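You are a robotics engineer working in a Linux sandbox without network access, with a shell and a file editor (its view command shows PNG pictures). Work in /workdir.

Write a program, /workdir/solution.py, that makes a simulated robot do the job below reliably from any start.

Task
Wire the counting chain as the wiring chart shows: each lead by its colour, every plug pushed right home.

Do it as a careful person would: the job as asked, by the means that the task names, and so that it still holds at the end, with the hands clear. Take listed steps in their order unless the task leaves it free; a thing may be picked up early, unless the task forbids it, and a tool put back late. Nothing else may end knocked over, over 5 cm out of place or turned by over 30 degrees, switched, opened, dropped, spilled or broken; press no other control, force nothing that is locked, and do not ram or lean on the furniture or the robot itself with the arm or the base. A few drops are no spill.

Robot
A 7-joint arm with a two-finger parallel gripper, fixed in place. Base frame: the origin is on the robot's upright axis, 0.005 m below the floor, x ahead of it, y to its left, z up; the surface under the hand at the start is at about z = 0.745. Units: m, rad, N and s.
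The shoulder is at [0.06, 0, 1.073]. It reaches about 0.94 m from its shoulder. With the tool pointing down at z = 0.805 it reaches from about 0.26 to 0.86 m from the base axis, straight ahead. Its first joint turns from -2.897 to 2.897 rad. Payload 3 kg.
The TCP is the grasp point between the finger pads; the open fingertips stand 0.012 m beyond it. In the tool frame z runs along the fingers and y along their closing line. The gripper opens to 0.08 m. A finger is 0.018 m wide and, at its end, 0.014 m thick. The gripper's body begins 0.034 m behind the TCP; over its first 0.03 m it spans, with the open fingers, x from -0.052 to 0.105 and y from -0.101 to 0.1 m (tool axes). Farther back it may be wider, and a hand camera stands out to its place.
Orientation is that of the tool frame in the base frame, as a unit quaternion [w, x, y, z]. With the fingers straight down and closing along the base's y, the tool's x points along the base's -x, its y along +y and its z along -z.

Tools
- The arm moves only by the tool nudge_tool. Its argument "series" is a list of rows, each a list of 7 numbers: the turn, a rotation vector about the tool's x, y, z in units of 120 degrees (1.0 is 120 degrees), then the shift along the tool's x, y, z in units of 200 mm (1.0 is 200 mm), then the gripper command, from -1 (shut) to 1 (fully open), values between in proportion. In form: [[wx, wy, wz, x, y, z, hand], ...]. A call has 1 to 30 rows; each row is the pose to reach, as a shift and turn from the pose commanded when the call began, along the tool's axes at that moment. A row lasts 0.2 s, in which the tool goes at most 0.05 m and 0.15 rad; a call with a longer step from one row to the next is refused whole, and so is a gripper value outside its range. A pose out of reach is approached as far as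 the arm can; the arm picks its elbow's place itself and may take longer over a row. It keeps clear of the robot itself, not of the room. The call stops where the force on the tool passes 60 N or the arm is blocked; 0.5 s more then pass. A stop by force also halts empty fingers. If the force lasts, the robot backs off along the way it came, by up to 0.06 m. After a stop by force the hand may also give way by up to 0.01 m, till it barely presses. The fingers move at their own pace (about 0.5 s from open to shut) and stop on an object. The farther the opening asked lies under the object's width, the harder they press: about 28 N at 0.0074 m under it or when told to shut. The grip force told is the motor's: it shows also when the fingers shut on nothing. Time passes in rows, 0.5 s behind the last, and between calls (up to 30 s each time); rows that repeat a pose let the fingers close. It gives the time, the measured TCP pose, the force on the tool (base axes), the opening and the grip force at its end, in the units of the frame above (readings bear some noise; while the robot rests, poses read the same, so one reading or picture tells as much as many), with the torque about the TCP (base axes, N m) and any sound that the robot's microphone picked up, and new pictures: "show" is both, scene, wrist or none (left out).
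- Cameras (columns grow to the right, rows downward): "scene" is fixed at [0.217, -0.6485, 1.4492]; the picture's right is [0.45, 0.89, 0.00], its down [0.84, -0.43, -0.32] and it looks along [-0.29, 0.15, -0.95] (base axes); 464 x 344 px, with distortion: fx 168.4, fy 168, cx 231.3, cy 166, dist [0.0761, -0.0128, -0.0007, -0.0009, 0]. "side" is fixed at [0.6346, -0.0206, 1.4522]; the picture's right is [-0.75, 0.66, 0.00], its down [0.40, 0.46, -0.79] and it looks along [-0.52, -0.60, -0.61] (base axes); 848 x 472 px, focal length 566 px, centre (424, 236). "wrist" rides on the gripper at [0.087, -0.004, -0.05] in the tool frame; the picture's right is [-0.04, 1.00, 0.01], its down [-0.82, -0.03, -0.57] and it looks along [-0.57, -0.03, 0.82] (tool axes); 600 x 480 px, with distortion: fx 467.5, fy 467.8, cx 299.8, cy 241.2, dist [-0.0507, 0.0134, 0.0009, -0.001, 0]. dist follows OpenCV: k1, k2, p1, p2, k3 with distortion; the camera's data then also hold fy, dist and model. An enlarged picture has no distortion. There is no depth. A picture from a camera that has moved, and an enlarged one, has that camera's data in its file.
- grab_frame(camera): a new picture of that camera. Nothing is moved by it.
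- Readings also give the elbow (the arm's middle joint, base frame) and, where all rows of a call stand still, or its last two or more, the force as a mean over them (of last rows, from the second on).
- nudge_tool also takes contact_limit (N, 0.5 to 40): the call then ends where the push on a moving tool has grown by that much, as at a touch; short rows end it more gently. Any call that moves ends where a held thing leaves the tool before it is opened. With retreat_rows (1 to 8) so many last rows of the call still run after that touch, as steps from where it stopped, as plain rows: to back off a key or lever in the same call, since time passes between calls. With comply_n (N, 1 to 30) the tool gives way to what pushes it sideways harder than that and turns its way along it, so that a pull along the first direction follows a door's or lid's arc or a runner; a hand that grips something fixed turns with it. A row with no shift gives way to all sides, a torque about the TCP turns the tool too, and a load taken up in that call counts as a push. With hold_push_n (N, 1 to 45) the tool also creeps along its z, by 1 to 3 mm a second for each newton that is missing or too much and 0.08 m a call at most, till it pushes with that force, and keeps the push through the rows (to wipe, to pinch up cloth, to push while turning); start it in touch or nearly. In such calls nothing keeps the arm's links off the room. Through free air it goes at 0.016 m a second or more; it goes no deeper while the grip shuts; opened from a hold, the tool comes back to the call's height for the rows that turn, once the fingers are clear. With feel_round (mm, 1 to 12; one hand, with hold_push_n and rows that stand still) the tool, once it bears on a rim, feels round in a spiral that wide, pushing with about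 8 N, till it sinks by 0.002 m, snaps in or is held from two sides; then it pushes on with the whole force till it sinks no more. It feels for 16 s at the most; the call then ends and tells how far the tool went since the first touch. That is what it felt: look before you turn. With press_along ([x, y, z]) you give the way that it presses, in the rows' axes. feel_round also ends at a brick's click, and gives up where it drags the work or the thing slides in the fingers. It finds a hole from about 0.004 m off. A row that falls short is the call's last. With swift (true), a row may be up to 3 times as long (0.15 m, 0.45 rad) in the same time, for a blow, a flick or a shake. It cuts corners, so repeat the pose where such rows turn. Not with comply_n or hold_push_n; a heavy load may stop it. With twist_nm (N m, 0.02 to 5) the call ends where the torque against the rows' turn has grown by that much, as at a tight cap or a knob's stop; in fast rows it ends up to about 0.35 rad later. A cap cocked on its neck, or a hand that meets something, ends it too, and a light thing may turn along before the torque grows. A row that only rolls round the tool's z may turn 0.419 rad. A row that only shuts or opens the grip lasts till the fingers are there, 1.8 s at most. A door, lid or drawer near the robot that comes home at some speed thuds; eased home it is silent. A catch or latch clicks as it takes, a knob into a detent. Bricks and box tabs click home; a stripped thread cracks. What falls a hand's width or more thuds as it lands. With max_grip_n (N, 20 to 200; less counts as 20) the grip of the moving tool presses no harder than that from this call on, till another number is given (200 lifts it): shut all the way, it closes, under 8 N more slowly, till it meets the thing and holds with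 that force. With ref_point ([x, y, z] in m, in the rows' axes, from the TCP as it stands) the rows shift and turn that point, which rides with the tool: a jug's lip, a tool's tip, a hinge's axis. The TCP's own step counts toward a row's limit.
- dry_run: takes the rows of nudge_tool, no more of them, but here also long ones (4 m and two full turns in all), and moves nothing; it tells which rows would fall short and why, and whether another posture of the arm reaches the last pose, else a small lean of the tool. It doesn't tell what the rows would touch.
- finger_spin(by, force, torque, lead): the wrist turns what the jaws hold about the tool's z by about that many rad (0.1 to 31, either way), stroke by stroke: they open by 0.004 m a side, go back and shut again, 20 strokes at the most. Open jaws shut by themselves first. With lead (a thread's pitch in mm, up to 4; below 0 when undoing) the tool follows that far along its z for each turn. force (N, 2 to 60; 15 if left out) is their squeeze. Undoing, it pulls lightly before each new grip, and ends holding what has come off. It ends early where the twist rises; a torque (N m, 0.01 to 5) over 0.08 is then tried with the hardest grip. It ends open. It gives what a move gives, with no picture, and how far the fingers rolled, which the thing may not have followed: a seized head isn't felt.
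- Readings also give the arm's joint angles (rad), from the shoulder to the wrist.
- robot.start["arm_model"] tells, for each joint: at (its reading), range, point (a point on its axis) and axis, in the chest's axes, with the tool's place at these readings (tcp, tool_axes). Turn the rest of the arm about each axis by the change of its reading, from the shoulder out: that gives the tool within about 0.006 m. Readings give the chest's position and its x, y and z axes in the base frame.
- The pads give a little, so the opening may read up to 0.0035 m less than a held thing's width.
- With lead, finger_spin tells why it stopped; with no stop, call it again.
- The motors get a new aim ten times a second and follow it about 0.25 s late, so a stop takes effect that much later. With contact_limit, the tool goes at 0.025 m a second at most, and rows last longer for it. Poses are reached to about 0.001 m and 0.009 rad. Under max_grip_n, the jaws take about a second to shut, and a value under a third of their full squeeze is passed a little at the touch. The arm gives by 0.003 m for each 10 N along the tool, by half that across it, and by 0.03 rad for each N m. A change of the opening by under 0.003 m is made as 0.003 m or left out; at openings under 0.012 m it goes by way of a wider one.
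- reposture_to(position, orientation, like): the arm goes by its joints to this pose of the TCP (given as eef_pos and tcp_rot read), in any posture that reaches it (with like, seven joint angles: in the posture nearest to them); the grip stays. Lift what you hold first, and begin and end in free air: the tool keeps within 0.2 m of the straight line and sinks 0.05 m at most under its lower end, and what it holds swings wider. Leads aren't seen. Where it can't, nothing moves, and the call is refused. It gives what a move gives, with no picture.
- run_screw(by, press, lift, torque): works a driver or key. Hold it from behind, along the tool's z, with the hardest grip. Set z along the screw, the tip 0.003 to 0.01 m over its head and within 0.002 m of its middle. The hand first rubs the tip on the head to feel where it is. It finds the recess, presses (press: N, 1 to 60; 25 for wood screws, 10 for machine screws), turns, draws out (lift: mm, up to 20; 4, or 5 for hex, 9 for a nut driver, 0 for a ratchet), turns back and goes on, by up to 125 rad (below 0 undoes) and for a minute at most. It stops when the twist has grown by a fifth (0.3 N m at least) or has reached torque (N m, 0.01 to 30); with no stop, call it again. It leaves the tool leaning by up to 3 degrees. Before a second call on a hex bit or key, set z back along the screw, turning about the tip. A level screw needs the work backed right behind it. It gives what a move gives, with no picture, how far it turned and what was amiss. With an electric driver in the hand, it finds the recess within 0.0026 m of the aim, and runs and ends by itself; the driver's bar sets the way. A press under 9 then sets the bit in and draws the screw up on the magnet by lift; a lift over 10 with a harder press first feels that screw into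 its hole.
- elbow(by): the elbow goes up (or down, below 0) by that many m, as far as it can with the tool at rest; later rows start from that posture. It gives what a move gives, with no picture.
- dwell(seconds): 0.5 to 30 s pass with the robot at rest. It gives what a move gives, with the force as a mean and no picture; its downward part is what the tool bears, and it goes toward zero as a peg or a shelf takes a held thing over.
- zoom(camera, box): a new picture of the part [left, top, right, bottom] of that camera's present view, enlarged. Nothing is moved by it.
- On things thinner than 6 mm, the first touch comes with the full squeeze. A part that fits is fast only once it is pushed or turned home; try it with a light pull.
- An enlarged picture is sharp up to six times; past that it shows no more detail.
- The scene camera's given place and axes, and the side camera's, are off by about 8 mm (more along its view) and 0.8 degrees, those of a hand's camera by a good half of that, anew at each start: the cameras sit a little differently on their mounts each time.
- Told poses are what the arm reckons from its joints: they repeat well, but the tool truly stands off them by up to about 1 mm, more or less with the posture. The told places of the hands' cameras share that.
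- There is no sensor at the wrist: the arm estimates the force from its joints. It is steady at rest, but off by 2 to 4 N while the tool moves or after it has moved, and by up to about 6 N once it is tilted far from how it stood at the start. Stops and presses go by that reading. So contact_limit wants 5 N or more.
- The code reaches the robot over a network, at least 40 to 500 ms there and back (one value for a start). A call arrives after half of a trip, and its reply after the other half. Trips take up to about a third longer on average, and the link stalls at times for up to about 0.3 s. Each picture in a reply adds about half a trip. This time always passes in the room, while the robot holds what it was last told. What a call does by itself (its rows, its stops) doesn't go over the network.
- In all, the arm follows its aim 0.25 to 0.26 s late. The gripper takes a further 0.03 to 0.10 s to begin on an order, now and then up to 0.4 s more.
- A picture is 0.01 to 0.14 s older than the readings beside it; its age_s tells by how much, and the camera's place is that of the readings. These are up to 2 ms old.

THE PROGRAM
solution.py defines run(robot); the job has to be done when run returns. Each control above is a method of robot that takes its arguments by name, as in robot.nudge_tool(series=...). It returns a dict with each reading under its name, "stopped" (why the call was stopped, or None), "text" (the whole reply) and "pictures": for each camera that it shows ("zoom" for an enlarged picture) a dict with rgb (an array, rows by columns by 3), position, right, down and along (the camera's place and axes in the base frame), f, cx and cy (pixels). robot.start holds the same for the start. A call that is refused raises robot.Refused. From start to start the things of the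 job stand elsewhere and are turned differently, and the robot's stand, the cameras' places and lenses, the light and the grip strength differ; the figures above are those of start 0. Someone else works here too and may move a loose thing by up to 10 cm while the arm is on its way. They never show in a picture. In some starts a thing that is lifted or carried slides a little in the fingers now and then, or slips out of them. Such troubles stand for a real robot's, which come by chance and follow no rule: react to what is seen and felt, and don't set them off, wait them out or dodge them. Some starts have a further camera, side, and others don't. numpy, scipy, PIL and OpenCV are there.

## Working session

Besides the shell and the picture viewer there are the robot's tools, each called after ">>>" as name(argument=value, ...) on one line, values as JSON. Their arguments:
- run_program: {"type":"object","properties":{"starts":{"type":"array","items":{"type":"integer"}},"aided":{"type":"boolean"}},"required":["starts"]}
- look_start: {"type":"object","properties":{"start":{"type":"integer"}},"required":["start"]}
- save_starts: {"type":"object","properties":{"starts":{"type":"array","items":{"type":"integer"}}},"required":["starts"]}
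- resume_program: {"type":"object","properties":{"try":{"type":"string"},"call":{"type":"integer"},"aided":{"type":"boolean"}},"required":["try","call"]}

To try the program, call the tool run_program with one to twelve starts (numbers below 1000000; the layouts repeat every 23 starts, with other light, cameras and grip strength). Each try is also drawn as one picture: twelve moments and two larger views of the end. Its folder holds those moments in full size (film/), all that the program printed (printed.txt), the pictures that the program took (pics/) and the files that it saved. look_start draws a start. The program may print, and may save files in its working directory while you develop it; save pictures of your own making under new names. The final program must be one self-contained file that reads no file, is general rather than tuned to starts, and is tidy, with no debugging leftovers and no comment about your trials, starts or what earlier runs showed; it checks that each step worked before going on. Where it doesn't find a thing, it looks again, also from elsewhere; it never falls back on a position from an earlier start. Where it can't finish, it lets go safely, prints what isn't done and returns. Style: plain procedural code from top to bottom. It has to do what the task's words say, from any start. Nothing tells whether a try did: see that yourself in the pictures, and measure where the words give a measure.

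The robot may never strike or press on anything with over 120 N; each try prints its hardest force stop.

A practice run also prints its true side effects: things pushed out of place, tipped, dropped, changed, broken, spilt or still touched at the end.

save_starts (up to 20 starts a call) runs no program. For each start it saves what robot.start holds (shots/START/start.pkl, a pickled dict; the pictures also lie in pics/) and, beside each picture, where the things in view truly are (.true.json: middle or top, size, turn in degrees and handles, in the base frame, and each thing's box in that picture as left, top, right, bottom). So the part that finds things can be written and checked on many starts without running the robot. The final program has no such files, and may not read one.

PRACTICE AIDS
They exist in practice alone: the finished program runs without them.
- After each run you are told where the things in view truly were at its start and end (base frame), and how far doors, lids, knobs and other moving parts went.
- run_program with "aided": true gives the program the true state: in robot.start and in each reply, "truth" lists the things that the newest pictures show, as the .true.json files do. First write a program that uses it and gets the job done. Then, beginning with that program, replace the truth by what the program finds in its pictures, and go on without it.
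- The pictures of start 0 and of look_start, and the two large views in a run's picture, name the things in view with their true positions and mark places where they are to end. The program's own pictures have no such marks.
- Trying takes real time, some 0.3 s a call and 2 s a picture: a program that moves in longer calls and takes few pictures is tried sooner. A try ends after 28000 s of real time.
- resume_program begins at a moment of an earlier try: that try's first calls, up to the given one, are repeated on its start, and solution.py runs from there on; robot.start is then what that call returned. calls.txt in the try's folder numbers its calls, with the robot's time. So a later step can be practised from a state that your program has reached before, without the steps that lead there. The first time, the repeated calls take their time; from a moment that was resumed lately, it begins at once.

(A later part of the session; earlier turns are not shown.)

```bash
cd /workdir && wc -l src/*.py && cat src/00_head.py src/10_arm.py src/20_move.py src/30_cam.py
```

```text
   44 src/00_head.py
   81 src/10_arm.py
   63 src/20_move.py
   70 src/30_cam.py
  145 src/40_rack.py
  162 src/50_leads.py
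  215 src/60_plan.py
  234 src/70_act.py
   15 src/85_begin.py
   22 src/90_run.py
 1051 total
"""Wire the counting chain: plug each coloured lead into the two sockets that the chart names."""
import cv2
import numpy as np
from scipy import ndimage, sparse
from scipy.optimize import least_squares
from scipy.sparse.csgraph import dijkstra
from scipy.spatial.transform import Rotation

UP = np.array([0.0, 0.0, 1.0])
TABLE_GUESS = 0.745
JOINT_MARGIN = 0.15

# The rack of instruments. Its frame: u along the row, v out of the fronts, w up from the table.
BOXES = [(-0.329, -0.221), (-0.212, -0.078), (-0.067, 0.067), (0.078, 0.212), (0.221, 0.329)]
BOX_TOP = 0.114
SOCKETS = ["HV SUPPLY OUT", "DETECTOR HV", "DETECTOR SIGNAL", "ANALYSER IN",
           "ANALYSER OUT", "AMPLIFIER IN", "AMPLIFIER OUT", "COUNTER IN"]
SOCKET_U = np.array([-0.275, -0.178, -0.112, -0.033, 0.033, 0.112, 0.178, 0.275])
SOCKET_HEIGHT = 0.045

# The chart's rows, top to bottom, as pairs of sockets; and the hue of each lead in degrees.
CHART_ROWS = [(0, 1), (2, 5), (3, 6), (4, 7)]
HUES = {"red": 0.0, "yellow": 48.0, "blue": 222.0, "green": 138.0}

# A plug's place is the point of its axis where the coloured barrel meets the metal sleeve.
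PLUG_RADIUS = 0.007
BARREL = 0.019  # from that place back to the barrel's shoulder
TAIL = 0.029  # ... back to where the cable begins
TIP = 0.022  # ... on to the pin's tip
SEATED = 0.010  # ... on to the instrument's front, once it is home
CABLE = 0.40

# Leaning the hand by TILT keeps its camera off the table and its front off the instruments.
TILT = np.radians(30)
GRIP_BACK = 0.016
PLUG_OPENING = 0.023
SAFE_HEIGHT = 0.16

# The table map has one cell per millimetre.
MAP_U, MAP_V = np.meshgrid(np.arange(-0.62, 0.62, 0.001), np.arange(0.0, 0.56, 0.001))

S = {}  # what is known about the robot and the bench


# ---------------------------------------------------------------- arm

def unit(angle):
    return np.array([np.cos(angle), np.sin(angle), 0.0])


def wrap(angle):
    return (angle + np.pi) % (2 * np.pi) - np.pi


def tool_axes(heading, tilt):
    """Tool frame with the camera facing `heading` and the fingers leaning that way by `tilt`."""
    z = unit(heading) * np.sin(tilt) - UP * np.cos(tilt)
    x = -unit(heading) * np.cos(tilt) - UP * np.sin(tilt)
    return np.column_stack([x, np.cross(z, x), z])


def turn_matrix(vector):
    return cv2.Rodrigues(np.asarray(vector, float))[0]


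def turn_vector(matrix):
    return Rotation.from_matrix(matrix).as_rotvec()


def forward(joints):
    """TCP position, tool axes and Jacobian at these joint angles."""
    model = S["model"]
    turn, shift = S["chest_axes"], S["chest"]
    axes, points = np.empty((7, 3)), np.empty((7, 3))
    for i in range(7):
        axes[i] = turn @ model["axis"][i]
        points[i] = turn @ model["point"][i] + shift
        turn = turn @ turn_matrix(model["axis"][i] * (joints[i] - model["at"][i]))
        shift = points[i] - turn @ model["point"][i]
    tcp = turn @ model["tcp"] + shift
    return tcp, turn @ model["tool_axes"].T, np.vstack([np.cross(axes, tcp - points).T, axes.T])


def solve_joints(position, axes, seed, liked, weights):
    """Joint angles for a pose, near `liked` and clear of the limits; None if it is out of reach."""
    low, high = S["model"]["range"].T
    soft_low, soft_high = low + JOINT_MARGIN, high - JOINT_MARGIN
    scale = np.array([300.0] * 3 + [100.0] * 3)
    joints = np.clip(seed, soft_low, soft_high)
    for _ in range(80):
        tcp, now, jacobian = forward(joints)
        error = np.r_[position - tcp, turn_vector(axes @ now.T)]
        excess = np.clip(joints, soft_low, soft_high) - joints
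        barrier = 100.0 * (excess != 0)
        jacobian = jacobian * scale[:, None]
        step = np.linalg.solve(jacobian.T @ jacobian + np.diag(weights + barrier + 0.3),
                               jacobian.T @ (error * scale) + weights * (liked - joints) + barrier * excess)
        size = np.abs(step).max()
        if size < 1e-3:
            break
        joints = joints + step * min(1.0, 0.3 / size)
    reached = np.linalg.norm(error[:3]) < 0.002 and np.linalg.norm(error[3:]) < 0.01
    inside = np.all(joints > low + 0.04) and np.all(joints < high - 0.04)
    return joints if reached and inside else None


def bearing(position):
    offset = position - S["shoulder"]
    return np.arctan2(offset[1], offset[0])


def posture(position, axes):
    """An easy, elbow-up posture for a pose, or None."""
    azimuth = bearing(position)
    heading = np.arctan2(-axes[0, 1], axes[1, 1])
    middle = S["model"]["range"][6].mean()
    liked = np.array([azimuth, 0.4, 0.0, 2.0, 0.0, 0.6, middle + wrap(azimuth - heading - middle)])
    for swivel in (0.0, 0.8, -0.8):
        seed = liked + swivel * np.array([-1, 0, 1, 0, 0, 0, 0])
        joints = solve_joints(position, axes, seed, liked, np.array([0.5, 0, 1.0, 0, 0.6, 0, 0]))
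        if joints is not None and abs(joints[2]) < 1.3 and abs(joints[4]) < 1.8:
            return joints
    return None


def take(reply):
    """Keep the readings of a reply."""
    w, x, y, z = reply["tcp_rot"]
    S["tcp"] = np.array(reply["eef_pos"], float)
    S["axes"] = Rotation.from_quat([x, y, z, w]).as_matrix()
    S["joints"] = np.array(reply["joint angles"], float)
    S["force"] = np.array(reply.get("mean force", reply["force"]), float)
    S["width"] = reply["grip_width"]
    return reply


def line(position, axes=None, opening=None, step=0.04, hold=0, **options):
    """Move the TCP straight to a pose; `hold` more rows stay there."""
    start, start_axes = S["aim"]
    axes = start_axes if axes is None else axes
    S["opening"] = S["opening"] if opening is None else opening
    shift, turn = start_axes.T @ (position - start), turn_vector(start_axes.T @ axes)
    count = int(max(np.linalg.norm(shift) / step, np.linalg.norm(turn) / 0.14)) + 1
    if count + hold > 30:
        reply = line((start + position) / 2, start_axes @ turn_matrix(turn / 2), step=step, **options)
        return reply if reply["stopped"] else line(position, axes, step=step, hold=hold, **options)
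    whole = np.r_[turn / np.radians(120), shift / 0.2]
    rows = [(whole * min(1.0, (i + 1) / count)).tolist() + [float(S["opening"] / 0.04 - 1)]
            for i in range(count + hold)]
    reply = take(S["robot"].nudge_tool(series=rows, **options))
    S["aim"] = (S["tcp"], S["axes"]) if reply["stopped"] else (position, axes)
    return reply


def joint_path(start, end, joints_a, joints_b, slack, depth=0):
    """Postures after joints_a up to joints_b that keep the TCP within `slack` of a straight line."""
    middle, between = (start + end) / 2, (joints_a + joints_b) / 2
    tcp, axes, _ = forward(between)
    lean = sum(np.arcsin(-forward(joints)[1][2, 0]) for joints in (joints_a, joints_b)) / 2
    level = tool_axes(np.arctan2(-axes[0, 1], axes[1, 1]), lean)
    stray = np.linalg.norm(tcp - middle) + 0.1 * np.linalg.norm(turn_vector(level @ axes.T))
    if depth < 3 and stray > slack:
        joints = solve_joints(middle, level, between, between, np.ones(7))
        if joints is not None:
            return (joint_path(start, middle, joints_a, joints, slack, depth + 1)
                    + joint_path(middle, end, joints, joints_b, slack, depth + 1))
    return [joints_b]


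def travel(position, axes, slack=0.03):
    """Go through free air to a pose and arrive in an easy posture. False if that can't be done."""
    goal = posture(position, axes)
    if goal is None:
        return False
    for joints in joint_path(S["tcp"], position, S["joints"], goal, slack):
        place, turned = (position, axes) if joints is goal else forward(joints)[:2]
        x, y, z, w = Rotation.from_matrix(turned).as_quat().tolist()
        try:
            reply = take(S["robot"].reposture_to(position=place.tolist(), orientation=[w, x, y, z],
                                                 like=joints.tolist()))
            S["aim"] = (S["tcp"], S["axes"]) if reply["stopped"] else (place, turned)
        except S["robot"].Refused:
            reply = line(place, turned)
        if reply["stopped"]:
            return False
    return np.linalg.norm(S["tcp"] - position) < 0.01


# ---------------------------------------------------------------- cameras

def camera_frame(picture, mount=None):
    """Place and axes of a picture's camera; the wrist camera's are corrected for its mount."""
    axes = np.column_stack([picture["right"], picture["down"], picture["along"]])
    place = np.asarray(picture["position"], float)
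    if not picture.get("on_hand"):
        return place, axes
    mount = S["mount"] if mount is None else mount
    return place + axes @ mount[:3], axes @ turn_matrix(mount[3:])


def project(picture, points, mount=None):
    """Pixels of base-frame points; those far out of view come out as (-1e4, -1e4)."""
    place, axes = camera_frame(picture, mount)
    local = (points - place) @ axes
    depth = np.maximum(local[..., 2], 1e-4)
    x, y = local[..., 0] / depth, local[..., 1] / depth
    r2 = x * x + y * y
    k1, k2, p1, p2, k3 = picture.get("dist", np.zeros(5))
    radial = 1 + r2 * (k1 + r2 * (k2 + r2 * k3))
    column = picture["cx"] + picture["f"] * (x * radial + 2 * p1 * x * y + p2 * (r2 + 2 * x * x))
    row = picture["cy"] + picture.get("fy", picture["f"]) * (y * radial + p1 * (r2 + 2 * y * y) + 2 * p2 * x * y)
    pixels = np.stack([column, row], -1)
    pixels[r2 > 2 * (picture["cx"] ** 2 + picture["cy"] ** 2) / picture["f"] ** 2] = -1e4
    return pixels


def in_view(picture, pixels, border=0):
    height, width = picture["rgb"].shape[:2]
    return np.all((pixels >= border) & (pixels <= np.array([width, height]) - 1 - border), axis=-1)


def sample(image, pixels):
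    """Bilinear samples of an image at a 2-D array of pixels; zero outside it."""
    pixels = pixels.astype(np.float32)
    return cv2.remap(image, pixels[..., 0], pixels[..., 1], cv2.INTER_LINEAR)


def balanced(rgb):
    """The picture scaled so that its commonest near-grey colour, the table's, reads (1, 1, 1)."""
    image = rgb.astype(np.float32) + 1
    few = image[::4, ::4].reshape(-1, 3)
    grey = few[(few.min(1) > 0.55 * few.max(1)) & (few.max(1) > 50)]
    return image / np.median(grey if len(grey) > 200 else few, axis=0)


def on_bench(u, v, w, rack=None):
    """Base-frame points from rack coordinates."""
    x, y, z, facing = S["rack"] if rack is None else rack
    u, v, w = (np.asarray(a, float)[..., None] for a in (u, v, w))
    return np.array([x, y, z]) + u * unit(facing - np.pi / 2) - v * unit(facing) + w * UP


def to_bench(points):
    offset, facing = points - S["rack"][:3], S["rack"][3]
    return np.stack([offset @ unit(facing - np.pi / 2), -offset @ unit(facing), offset[..., 2]], -1)


def look():
    picture = S["robot"].grab_frame(camera="wrist")["pictures"]["wrist"]
    return dict(picture, on_hand=True, tool=S["axes"])


def view_pose(target, heading, tilt, distance):
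    """The tool pose that puts `target` in the middle of the wrist picture at that distance."""
    axes = tool_axes(heading, tilt)
    return target - axes @ (S["lens"] + distance * S["sight"]), axes
```

```bash
cd /workdir && cat src/40_rack.py src/50_leads.py
```

```text
# ---------------------------------------------------------------- finding the rack

def ramp(value, low, high):
    return np.clip((value - low) / (high - low), 0, 1)


def case_colours(picture):
    """How much each pixel looks like each instrument's case: red, black, cream, blue, green."""
    image = cv2.GaussianBlur(balanced(picture["rgb"]), (0, 0), 1.0)
    red, green, blue = np.moveaxis(image, -1, 0)
    top = image.max(-1) + 0.08
    spread = np.ptp(image, axis=-1) / top
    return [ramp((red - np.maximum(green, blue)) / top, 0.1, 0.3),
            ramp(top, 0.85, 0.6) * ramp(spread, 0.35, 0.2),
            ramp(top, 0.7, 1.0) * ramp(spread, 0.45, 0.3) * (0.5 + 0.5 * ramp((green - blue) / top, 0.02, 0.08)),
            ramp((blue - red) / top, 0.12, 0.35),
            ramp((green - blue) / top, 0.03, 0.12) * ramp((green - red) / top, -0.02, 0.08)]


def guess_rack(pictures):
    """The rack pose, to a centimetre or two, that best explains the case colours in the pictures."""
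    maps = [case_colours(picture) for picture in pictures]

    def scores(poses):
        ahead = np.stack([np.cos(poses[:, 2]), np.sin(poses[:, 2]), np.zeros(len(poses))], -1)
        along = np.cross(ahead, UP)
        origin = np.column_stack([poses[:, :2], np.full(len(poses), TABLE_GUESS)])
        total = np.zeros(len(poses))
        for box, (left, right) in enumerate(BOXES):
            spots = np.array([(u, v, w) for u in (left + 0.018, right - 0.018)
                              for v, w in ((0, 0.02), (0, 0.075), (0.015, BOX_TOP), (0.1, BOX_TOP))])
            points = (origin[:, None] + spots[:, :1] * along[:, None] + spots[:, 1:2] * ahead[:, None]
                      + spots[:, 2:] * UP)
            match, seen = np.zeros(len(poses)), np.full(len(poses), 2.0)
            for picture, colours in zip(pictures, maps):
                pixels = project(picture, points)
                visible = in_view(picture, pixels)
                index = np.rint(pixels * visible[..., None]).astype(int)
                match += (colours[box][index[..., 1], index[..., 0]] * visible).sum(1)
                seen += visible.sum(1)
            total += np.log(0.1 + match / seen)
        return np.exp(total / len(BOXES)) - 0.1

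    azimuth, radius, skew = np.meshgrid(bearing(S["home"]) + np.arange(-1.4, 1.41, 0.04),
                                        np.arange(0.5, 0.95, 0.035), np.arange(-0.7, 0.71, 0.1))
    poses = np.column_stack([(S["shoulder"][0] + radius * np.cos(azimuth)).ravel(),
                             (S["shoulder"][1] + radius * np.sin(azimuth)).ravel(), (azimuth + skew).ravel()])
    near = np.stack(np.meshgrid(*[np.linspace(-1, 1, 7)] * 3), -1).reshape(-1, 3) * [0.02, 0.02, 0.06]
    poses = (poses[np.argsort(-scores(poses))[:12], None] + near).reshape(-1, 3)
    score = scores(poses)
    x, y, facing = poses[np.argmax(score)]
    return np.array([x, y, TABLE_GUESS, facing]), score.max()


def find_rings(picture, rack):
    """Where a picture shows empty sockets, as points on the plane of the instruments' fronts."""
    pitch = 0.0005
    u, w = np.meshgrid(np.arange(-0.42, 0.42, pitch), np.arange(-0.03, 0.12, pitch))
    pixels = project(picture, on_bench(u, 0, w, rack))
    front = cv2.GaussianBlur(sample(picture["rgb"].mean(-1).astype(np.float32), pixels), (0, 0), 1.0)
    radius = np.hypot(*np.mgrid[-18:19, -18:19]) * pitch
    disc = (radius < 0.009).astype(np.float32)
    disc /= disc.sum()
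    ring = cv2.GaussianBlur((radius > 0.0037).astype(np.float32), (0, 0), 1.6)
    ring -= (ring * disc).sum()
    ring /= np.sqrt((ring ** 2 * disc).sum())
    variance = cv2.filter2D(front ** 2, -1, disc) - cv2.filter2D(front, -1, disc) ** 2
    match = cv2.filter2D(front, -1, ring * disc) / np.sqrt(np.maximum(variance, 0) + 4)
    peaks = (match > 0.85) & (match == ndimage.maximum_filter(match, 21)) & in_view(picture, pixels, 15)
    rings = []
    for row, column in np.argwhere(peaks[1:-1, 1:-1]) + 1:
        across, upward = match[row, column - 1:column + 2], match[row - 1:row + 2, column]
        du, dw = (0.5 * pitch * (m[0] - m[2]) / (m[0] - 2 * m[1] + m[2] - 1e-9) for m in (across, upward))
        rings.append(on_bench(u[row, column] + du, 0, w[row, column] + dw, rack))
    return np.array(rings).reshape(-1, 3)


def fit_rack(pictures, rack, table=TABLE_GUESS, table_error=0.02):
    """Fit the rack pose and the wrist camera's mount to the sockets seen. True if they agree."""
    sights = []
    for picture in pictures:
        place = camera_frame(picture)[0]
        rings = find_rings(picture, rack)
        for ring, pixel in zip(rings, project(picture, rings)):
            level = place + (ring - place) * (rack[2] + SOCKET_HEIGHT - place[2]) / (ring[2] - place[2])
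            sights.append((picture, pixel, level))
    if len(sights) < 10:
        return False
    levels = np.array([level for _, _, level in sights])

    def gaps(pose):
        return np.linalg.norm(levels[:, None] - on_bench(SOCKET_U, 0, SOCKET_HEIGHT, pose), axis=-1)

    trials = [np.r_[on_bench(u, v, 0, rack), rack[3] + turn] for u in np.arange(-0.12, 0.121, 0.008)
              for v in np.arange(-0.08, 0.081, 0.008) for turn in np.arange(-0.12, 0.121, 0.03)]
    rack = min(trials, key=lambda pose: np.minimum(gaps(pose).min(1), 0.03).sum())
    pairs = [(picture, pixel, gap.argmin()) for (picture, pixel, _), gap in zip(sights, gaps(rack))
             if gap.min() < 0.03]

    def misses(values):
        sockets = on_bench(SOCKET_U, 0, SOCKET_HEIGHT, values[:4])
        errors = [project(picture, sockets, values[4:])[socket] - pixel for picture, pixel, socket in pairs]
        return np.concatenate(errors + [(values[3:4] - table) / table_error, values[4:7] / 0.004, values[7:] / 0.008])

    fit = least_squares(misses, np.r_[rack, S["mount"]], loss="soft_l1", f_scale=2.0, x_scale=0.01)
    errors = np.linalg.norm(fit.fun[:-7].reshape(-1, 2), axis=1)
    good = [socket for (_, _, socket), error in zip(pairs, errors) if error < 3]
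    if len(good) < 10 or len(set(good)) < 7:
        return False
    S["rack"], S["mount"] = fit.x[:4], fit.x[4:]
    return True


def survey_rack(pictures):
    """Look the rack over where the pictures suggest it stands. True once its sockets are located."""
    rack, _ = guess_rack(pictures)
    if not travel(*view_pose(on_bench(0, 0.03, 0, rack), rack[3], 0.15, 0.55), slack=0.06):
        return False
    rack, score = guess_rack([look()] * 2 + pictures)
    if score < 0.4:
        return False
    views = []
    for u, turn, tilt, distance in ((0.0, 0.0, 0.0, 0.34), (-0.15, 0.7, 0.2, 0.30), (-0.2, 0.0, 0.45, 0.25),
                                    (0.15, -0.7, 0.2, 0.30), (0.2, 0.0, 0.45, 0.25)):
        if travel(*view_pose(on_bench(u, 0, SOCKET_HEIGHT, rack), rack[3] + turn, tilt, distance)):
            S["robot"].dwell(seconds=0.5)
            views.append(look())
    S["rack_views"] = views
    return fit_rack(views, rack) and fit_rack(views, S["rack"])


def find_rack():
    """Locate the rack from the fixed cameras, or else by sweeping the wrist camera round."""
    if survey_rack(list(S["robot"].start["pictures"].values())):
        return True
    for tilt in (0.2, 0.35):
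        sweep = []
        for azimuth in bearing(S["home"]) + np.array([-0.9, -0.3, 0.3, 0.9]):
            if travel(S["shoulder"] + 0.42 * unit(azimuth) + 0.05 * UP, tool_axes(azimuth, tilt)):
                sweep.append(look())
        if sweep and survey_rack(sweep):
            return True
    return False


# ---------------------------------------------------------------- finding leads and plugs

def lead_colours(picture):
    """For each lead, how strongly each pixel has its colour."""
    if "leads" not in picture:
        image = cv2.GaussianBlur(balanced(picture["rgb"]), (0, 0), 0.7)
        hue = cv2.cvtColor(image, cv2.COLOR_RGB2HSV)[..., 0]
        strength = np.ptp(image, axis=-1) / (image.max(-1) + 0.15)
        picture["leads"] = {colour: strength * ramp(np.abs((hue - own + 180) % 360 - 180), 30, 18)
                            for colour, own in HUES.items()}
    return picture["leads"]


def cells(points):
    """Map cells (column, row) of base-frame points."""
    return (to_bench(points)[..., :2] - [MAP_U[0, 0], MAP_V[0, 0]]) * 1000


def from_cells(column, row, height):
    return on_bench(MAP_U[0, 0] + column / 1000, MAP_V[0, 0] + row / 1000, height)


def table_map(pictures):
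    """For each lead, a top view of where its colour lies on the table."""
    points = on_bench(MAP_U, MAP_V, 0.005)
    open_table = (MAP_V > 0.003) | (np.abs(MAP_U) > 0.37)
    nearest = np.full(MAP_U.shape, np.inf)
    masks = {colour: np.zeros(MAP_U.shape, np.float32) for colour in HUES}
    for picture in pictures:
        pixels = project(picture, points)
        rays = points - picture["position"]
        in_tool = rays @ picture["tool"]
        distance = np.linalg.norm(rays, axis=-1)
        short_of_fingers = -in_tool[..., 0] < 1.2 * in_tool[..., 2]
        better = in_view(picture, pixels, 2) & short_of_fingers & open_table & (distance < nearest)
        nearest[better] = distance[better]
        for colour, strength in lead_colours(picture).items():
            flat = sample(strength, pixels)
            full = np.maximum(cv2.dilate(flat, np.ones((9, 9))), 0.3)
            masks[colour][better] = ramp(flat / full, 0.35, 0.75)[better]
    return masks


def detect_plugs(masks, colour):
    """The loose plugs of one colour in a table map, the clearest first."""
    mask = masks[colour]
    covered = np.clip(sum(masks.values()) - mask, 0, 1)
    bulk = cv2.GaussianBlur(mask, (0, 0), 4.5)
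    along, across = (a.ravel() for a in np.meshgrid(np.arange(-24.0, 24.1), np.arange(-12.0, 12.1)))
    side = np.abs(across)
    barrel = (np.abs(along) < 9.5) & (side < 6.5)
    inside = [barrel & (across > 2), barrel & (across < -2), barrel & (along > 4), barrel & (along < -4),
              (along < -11) & (along > -22) & (side < 2.5)]
    outside = [(np.abs(along) < 10) & (side > 8.5), (along > 11) & (side < 7.5), (along < -12) & (side > 5.5)]
    angles = np.arange(0, 2 * np.pi, np.radians(7.5))[:, None]
    pattern = np.stack([along * np.cos(angles) - across * np.sin(angles),
                        along * np.sin(angles) + across * np.cos(angles)], -1)
    peaks = np.argwhere((bulk > 0.48) & (bulk == cv2.dilate(bulk, np.ones((11, 11)))))
    found = []
    for row, column in sorted(peaks.tolist(), key=lambda peak: -bulk[peak[0], peak[1]])[:10]:
        centres = np.array([(column + i, row + j) for i in (-3, -1.5, 0, 1.5, 3) for j in (-3, -1.5, 0, 1.5, 3)])
        spots = (centres[:, None, None] + pattern).reshape(-1, len(along), 2)
        own, hidden = sample(mask, spots), sample(covered, spots)
        parts = [np.minimum(own + 0.5 * hidden, 1)[:, part].mean(1) for part in inside]
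        parts += [1 - own[:, part].mean(1) for part in outside]
        score = 0.6 * np.mean(parts, 0) + 0.4 * np.min(parts, 0)
        centre, angle = centres[score.argmax() // len(angles)], angles[score.argmax() % len(angles), 0]
        front = centre + 500 * BARREL * np.array([np.cos(angle), np.sin(angle)])
        found.append({"colour": colour, "score": score.max(), "place": from_cells(*front, PLUG_RADIUS),
                      "heading": S["rack"][3] - np.pi / 2 - angle, "pitch": 0.0})
    plugs = []
    for plug in sorted(found, key=lambda plug: -plug["score"]):
        if plug["score"] > 0.68 and all(np.linalg.norm(grip_point(plug) - grip_point(p)) > 0.012 for p in plugs):
            plugs.append(plug)
    return plugs


def plug_axis(plug):
    return unit(plug["heading"]) * np.cos(plug["pitch"]) + UP * np.sin(plug["pitch"])


def grip_point(plug):
    return plug["place"] - GRIP_BACK * plug_axis(plug)


def barrel_outline(plug, eye):
    """Points on the coloured part's outline as seen from `eye`, and the outward direction at each."""
    axis = plug_axis(plug)
    toward = eye - plug["place"]
    behind = toward @ axis < 0
    toward = toward - axis * (toward @ axis)
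    graze = np.arccos(min(0.9, PLUG_RADIUS / np.linalg.norm(toward)))
    toward /= np.linalg.norm(toward)
    side = np.cross(axis, toward)
    marks = [(-back, PLUG_RADIUS, sign * graze, 0) for back in np.linspace(0.002, 0.017, 7) for sign in (-1, 1)]
    marks += [(-back, 0.0042 - 0.175 * (back - 0.021), sign * graze, 0) for back in (0.0245, 0.026, 0.0275)
              for sign in (-1, 1)]
    marks += [(0.0, PLUG_RADIUS, angle, 1) for angle in np.linspace(-0.8, 0.8, 8)]
    marks += [(-BARREL - 0.0006, 0.0062, sign * (2.05 if behind else 1.1), -1) for sign in (-1, 1)]
    ahead, radius, angle, end = np.array(marks).T[..., None]
    radial = toward * np.cos(angle) + side * np.sin(angle)
    return plug["place"] + axis * ahead + radial * radius, axis * end + radial * (end <= 0)


def refine_plug(plug, pictures):
    """Fit a plug's place, heading and pitch to its colour edges. None if it isn't there."""
    def posed(values):
        return dict(plug, place=values[:3], heading=values[3], pitch=values[4])

    first = np.r_[plug["place"], plug["heading"], plug["pitch"]]
    leeway = np.array([0.01, 0.01, 0.003 if len(pictures) > 1 else 0.0002, 1.0, 0.2 if len(pictures) > 1 else 0.02])
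    eyes = [camera_frame(picture)[0] for picture in pictures]
    values = first
    for reach in (0.005, 0.003, 0.002):
        edges = []
        for picture, eye in zip(pictures, eyes):
            points, outward = barrel_outline(posed(values), eye)
            pixels = project(picture, points)
            normals = project(picture, points + 0.001 * outward) - pixels
            normals /= np.linalg.norm(normals, axis=1, keepdims=True) + 1e-9
            scale = picture["f"] / np.linalg.norm(eye - values[:3])
            steps = np.arange(-reach * scale - 2, reach * scale + 2, 0.25)
            profiles = sample(lead_colours(picture)[plug["colour"]],
                              pixels[:, None] + steps[:, None] * normals[:, None])
            fall = -ndimage.gaussian_filter1d(profiles, 4, axis=1, order=1, mode="nearest")
            clear = (fall.max(1) > 0.008) & in_view(picture, pixels, 4)
            edges.append((pixels + steps[fall.argmax(1), None] * normals, normals / scale, clear))

        def misses(values):
            errors = [((project(picture, barrel_outline(posed(values), eye)[0]) - edge) * normals).sum(1)[clear]
                      for picture, eye, (edge, normals, clear) in zip(pictures, eyes, edges)]
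            return np.concatenate([error / 0.0004 for error in errors] + [(values - first) / leeway])

        fit = least_squares(misses, values, loss="soft_l1", x_scale=[0.001] * 3 + [0.05] * 2, max_nfev=25)
        values = fit.x
    agreeing = np.sum(np.abs(fit.fun[:-5]) < 2) / (len(pictures) * len(points))
    return dict(posed(values), agreeing=agreeing) if agreeing > 0.6 else None


def trace_cable(masks, colour, start, end):
    """The cable's course between two points, as points 5 mm apart."""
    own = cv2.GaussianBlur(masks[colour], (0, 0), 1.2)[::2, ::2]
    any_lead = cv2.dilate(sum(masks.values()), np.ones((3, 3)))[::2, ::2]
    cost = (1 / (0.03 + own + 0.12 * np.minimum(any_lead, 1))).ravel()
    index = np.arange(own.size).reshape(own.shape)
    links = [(index[:, :-1], index[:, 1:], 1.0), (index[:-1], index[1:], 1.0),
             (index[:-1, :-1], index[1:, 1:], 1.414), (index[:-1, 1:], index[1:, :-1], 1.414)]
    first, second = (np.concatenate([link[k].ravel() for link in links]) for k in (0, 1))
    length = np.concatenate([np.full(link[0].size, link[2]) for link in links])
    graph = sparse.csr_matrix((length * (cost[first] + cost[second]), (first, second)), shape=(own.size,) * 2)
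    ends = np.clip(np.rint(cells(np.array([start, end])) / 2), 0, np.array(own.shape[::-1]) - 1).astype(int)
    node, goal = index[ends[:, 1], ends[:, 0]]
    previous = dijkstra(graph, directed=False, indices=goal, return_predecessors=True)[1]
    nodes = [node]
    while nodes[-1] != goal:
        nodes.append(previous[nodes[-1]])
    rows, columns = np.unravel_index(nodes, own.shape)
    course = ndimage.gaussian_filter1d(from_cells(2.0 * columns, 2.0 * rows, 0.002), 2, axis=0, mode="nearest")
    arc = np.r_[0, np.cumsum(np.linalg.norm(np.diff(course, axis=0), axis=1))]
    return np.column_stack([np.interp(np.arange(0, arc[-1] + 1e-6, 0.005), arc, course[:, k]) for k in range(3)])
```

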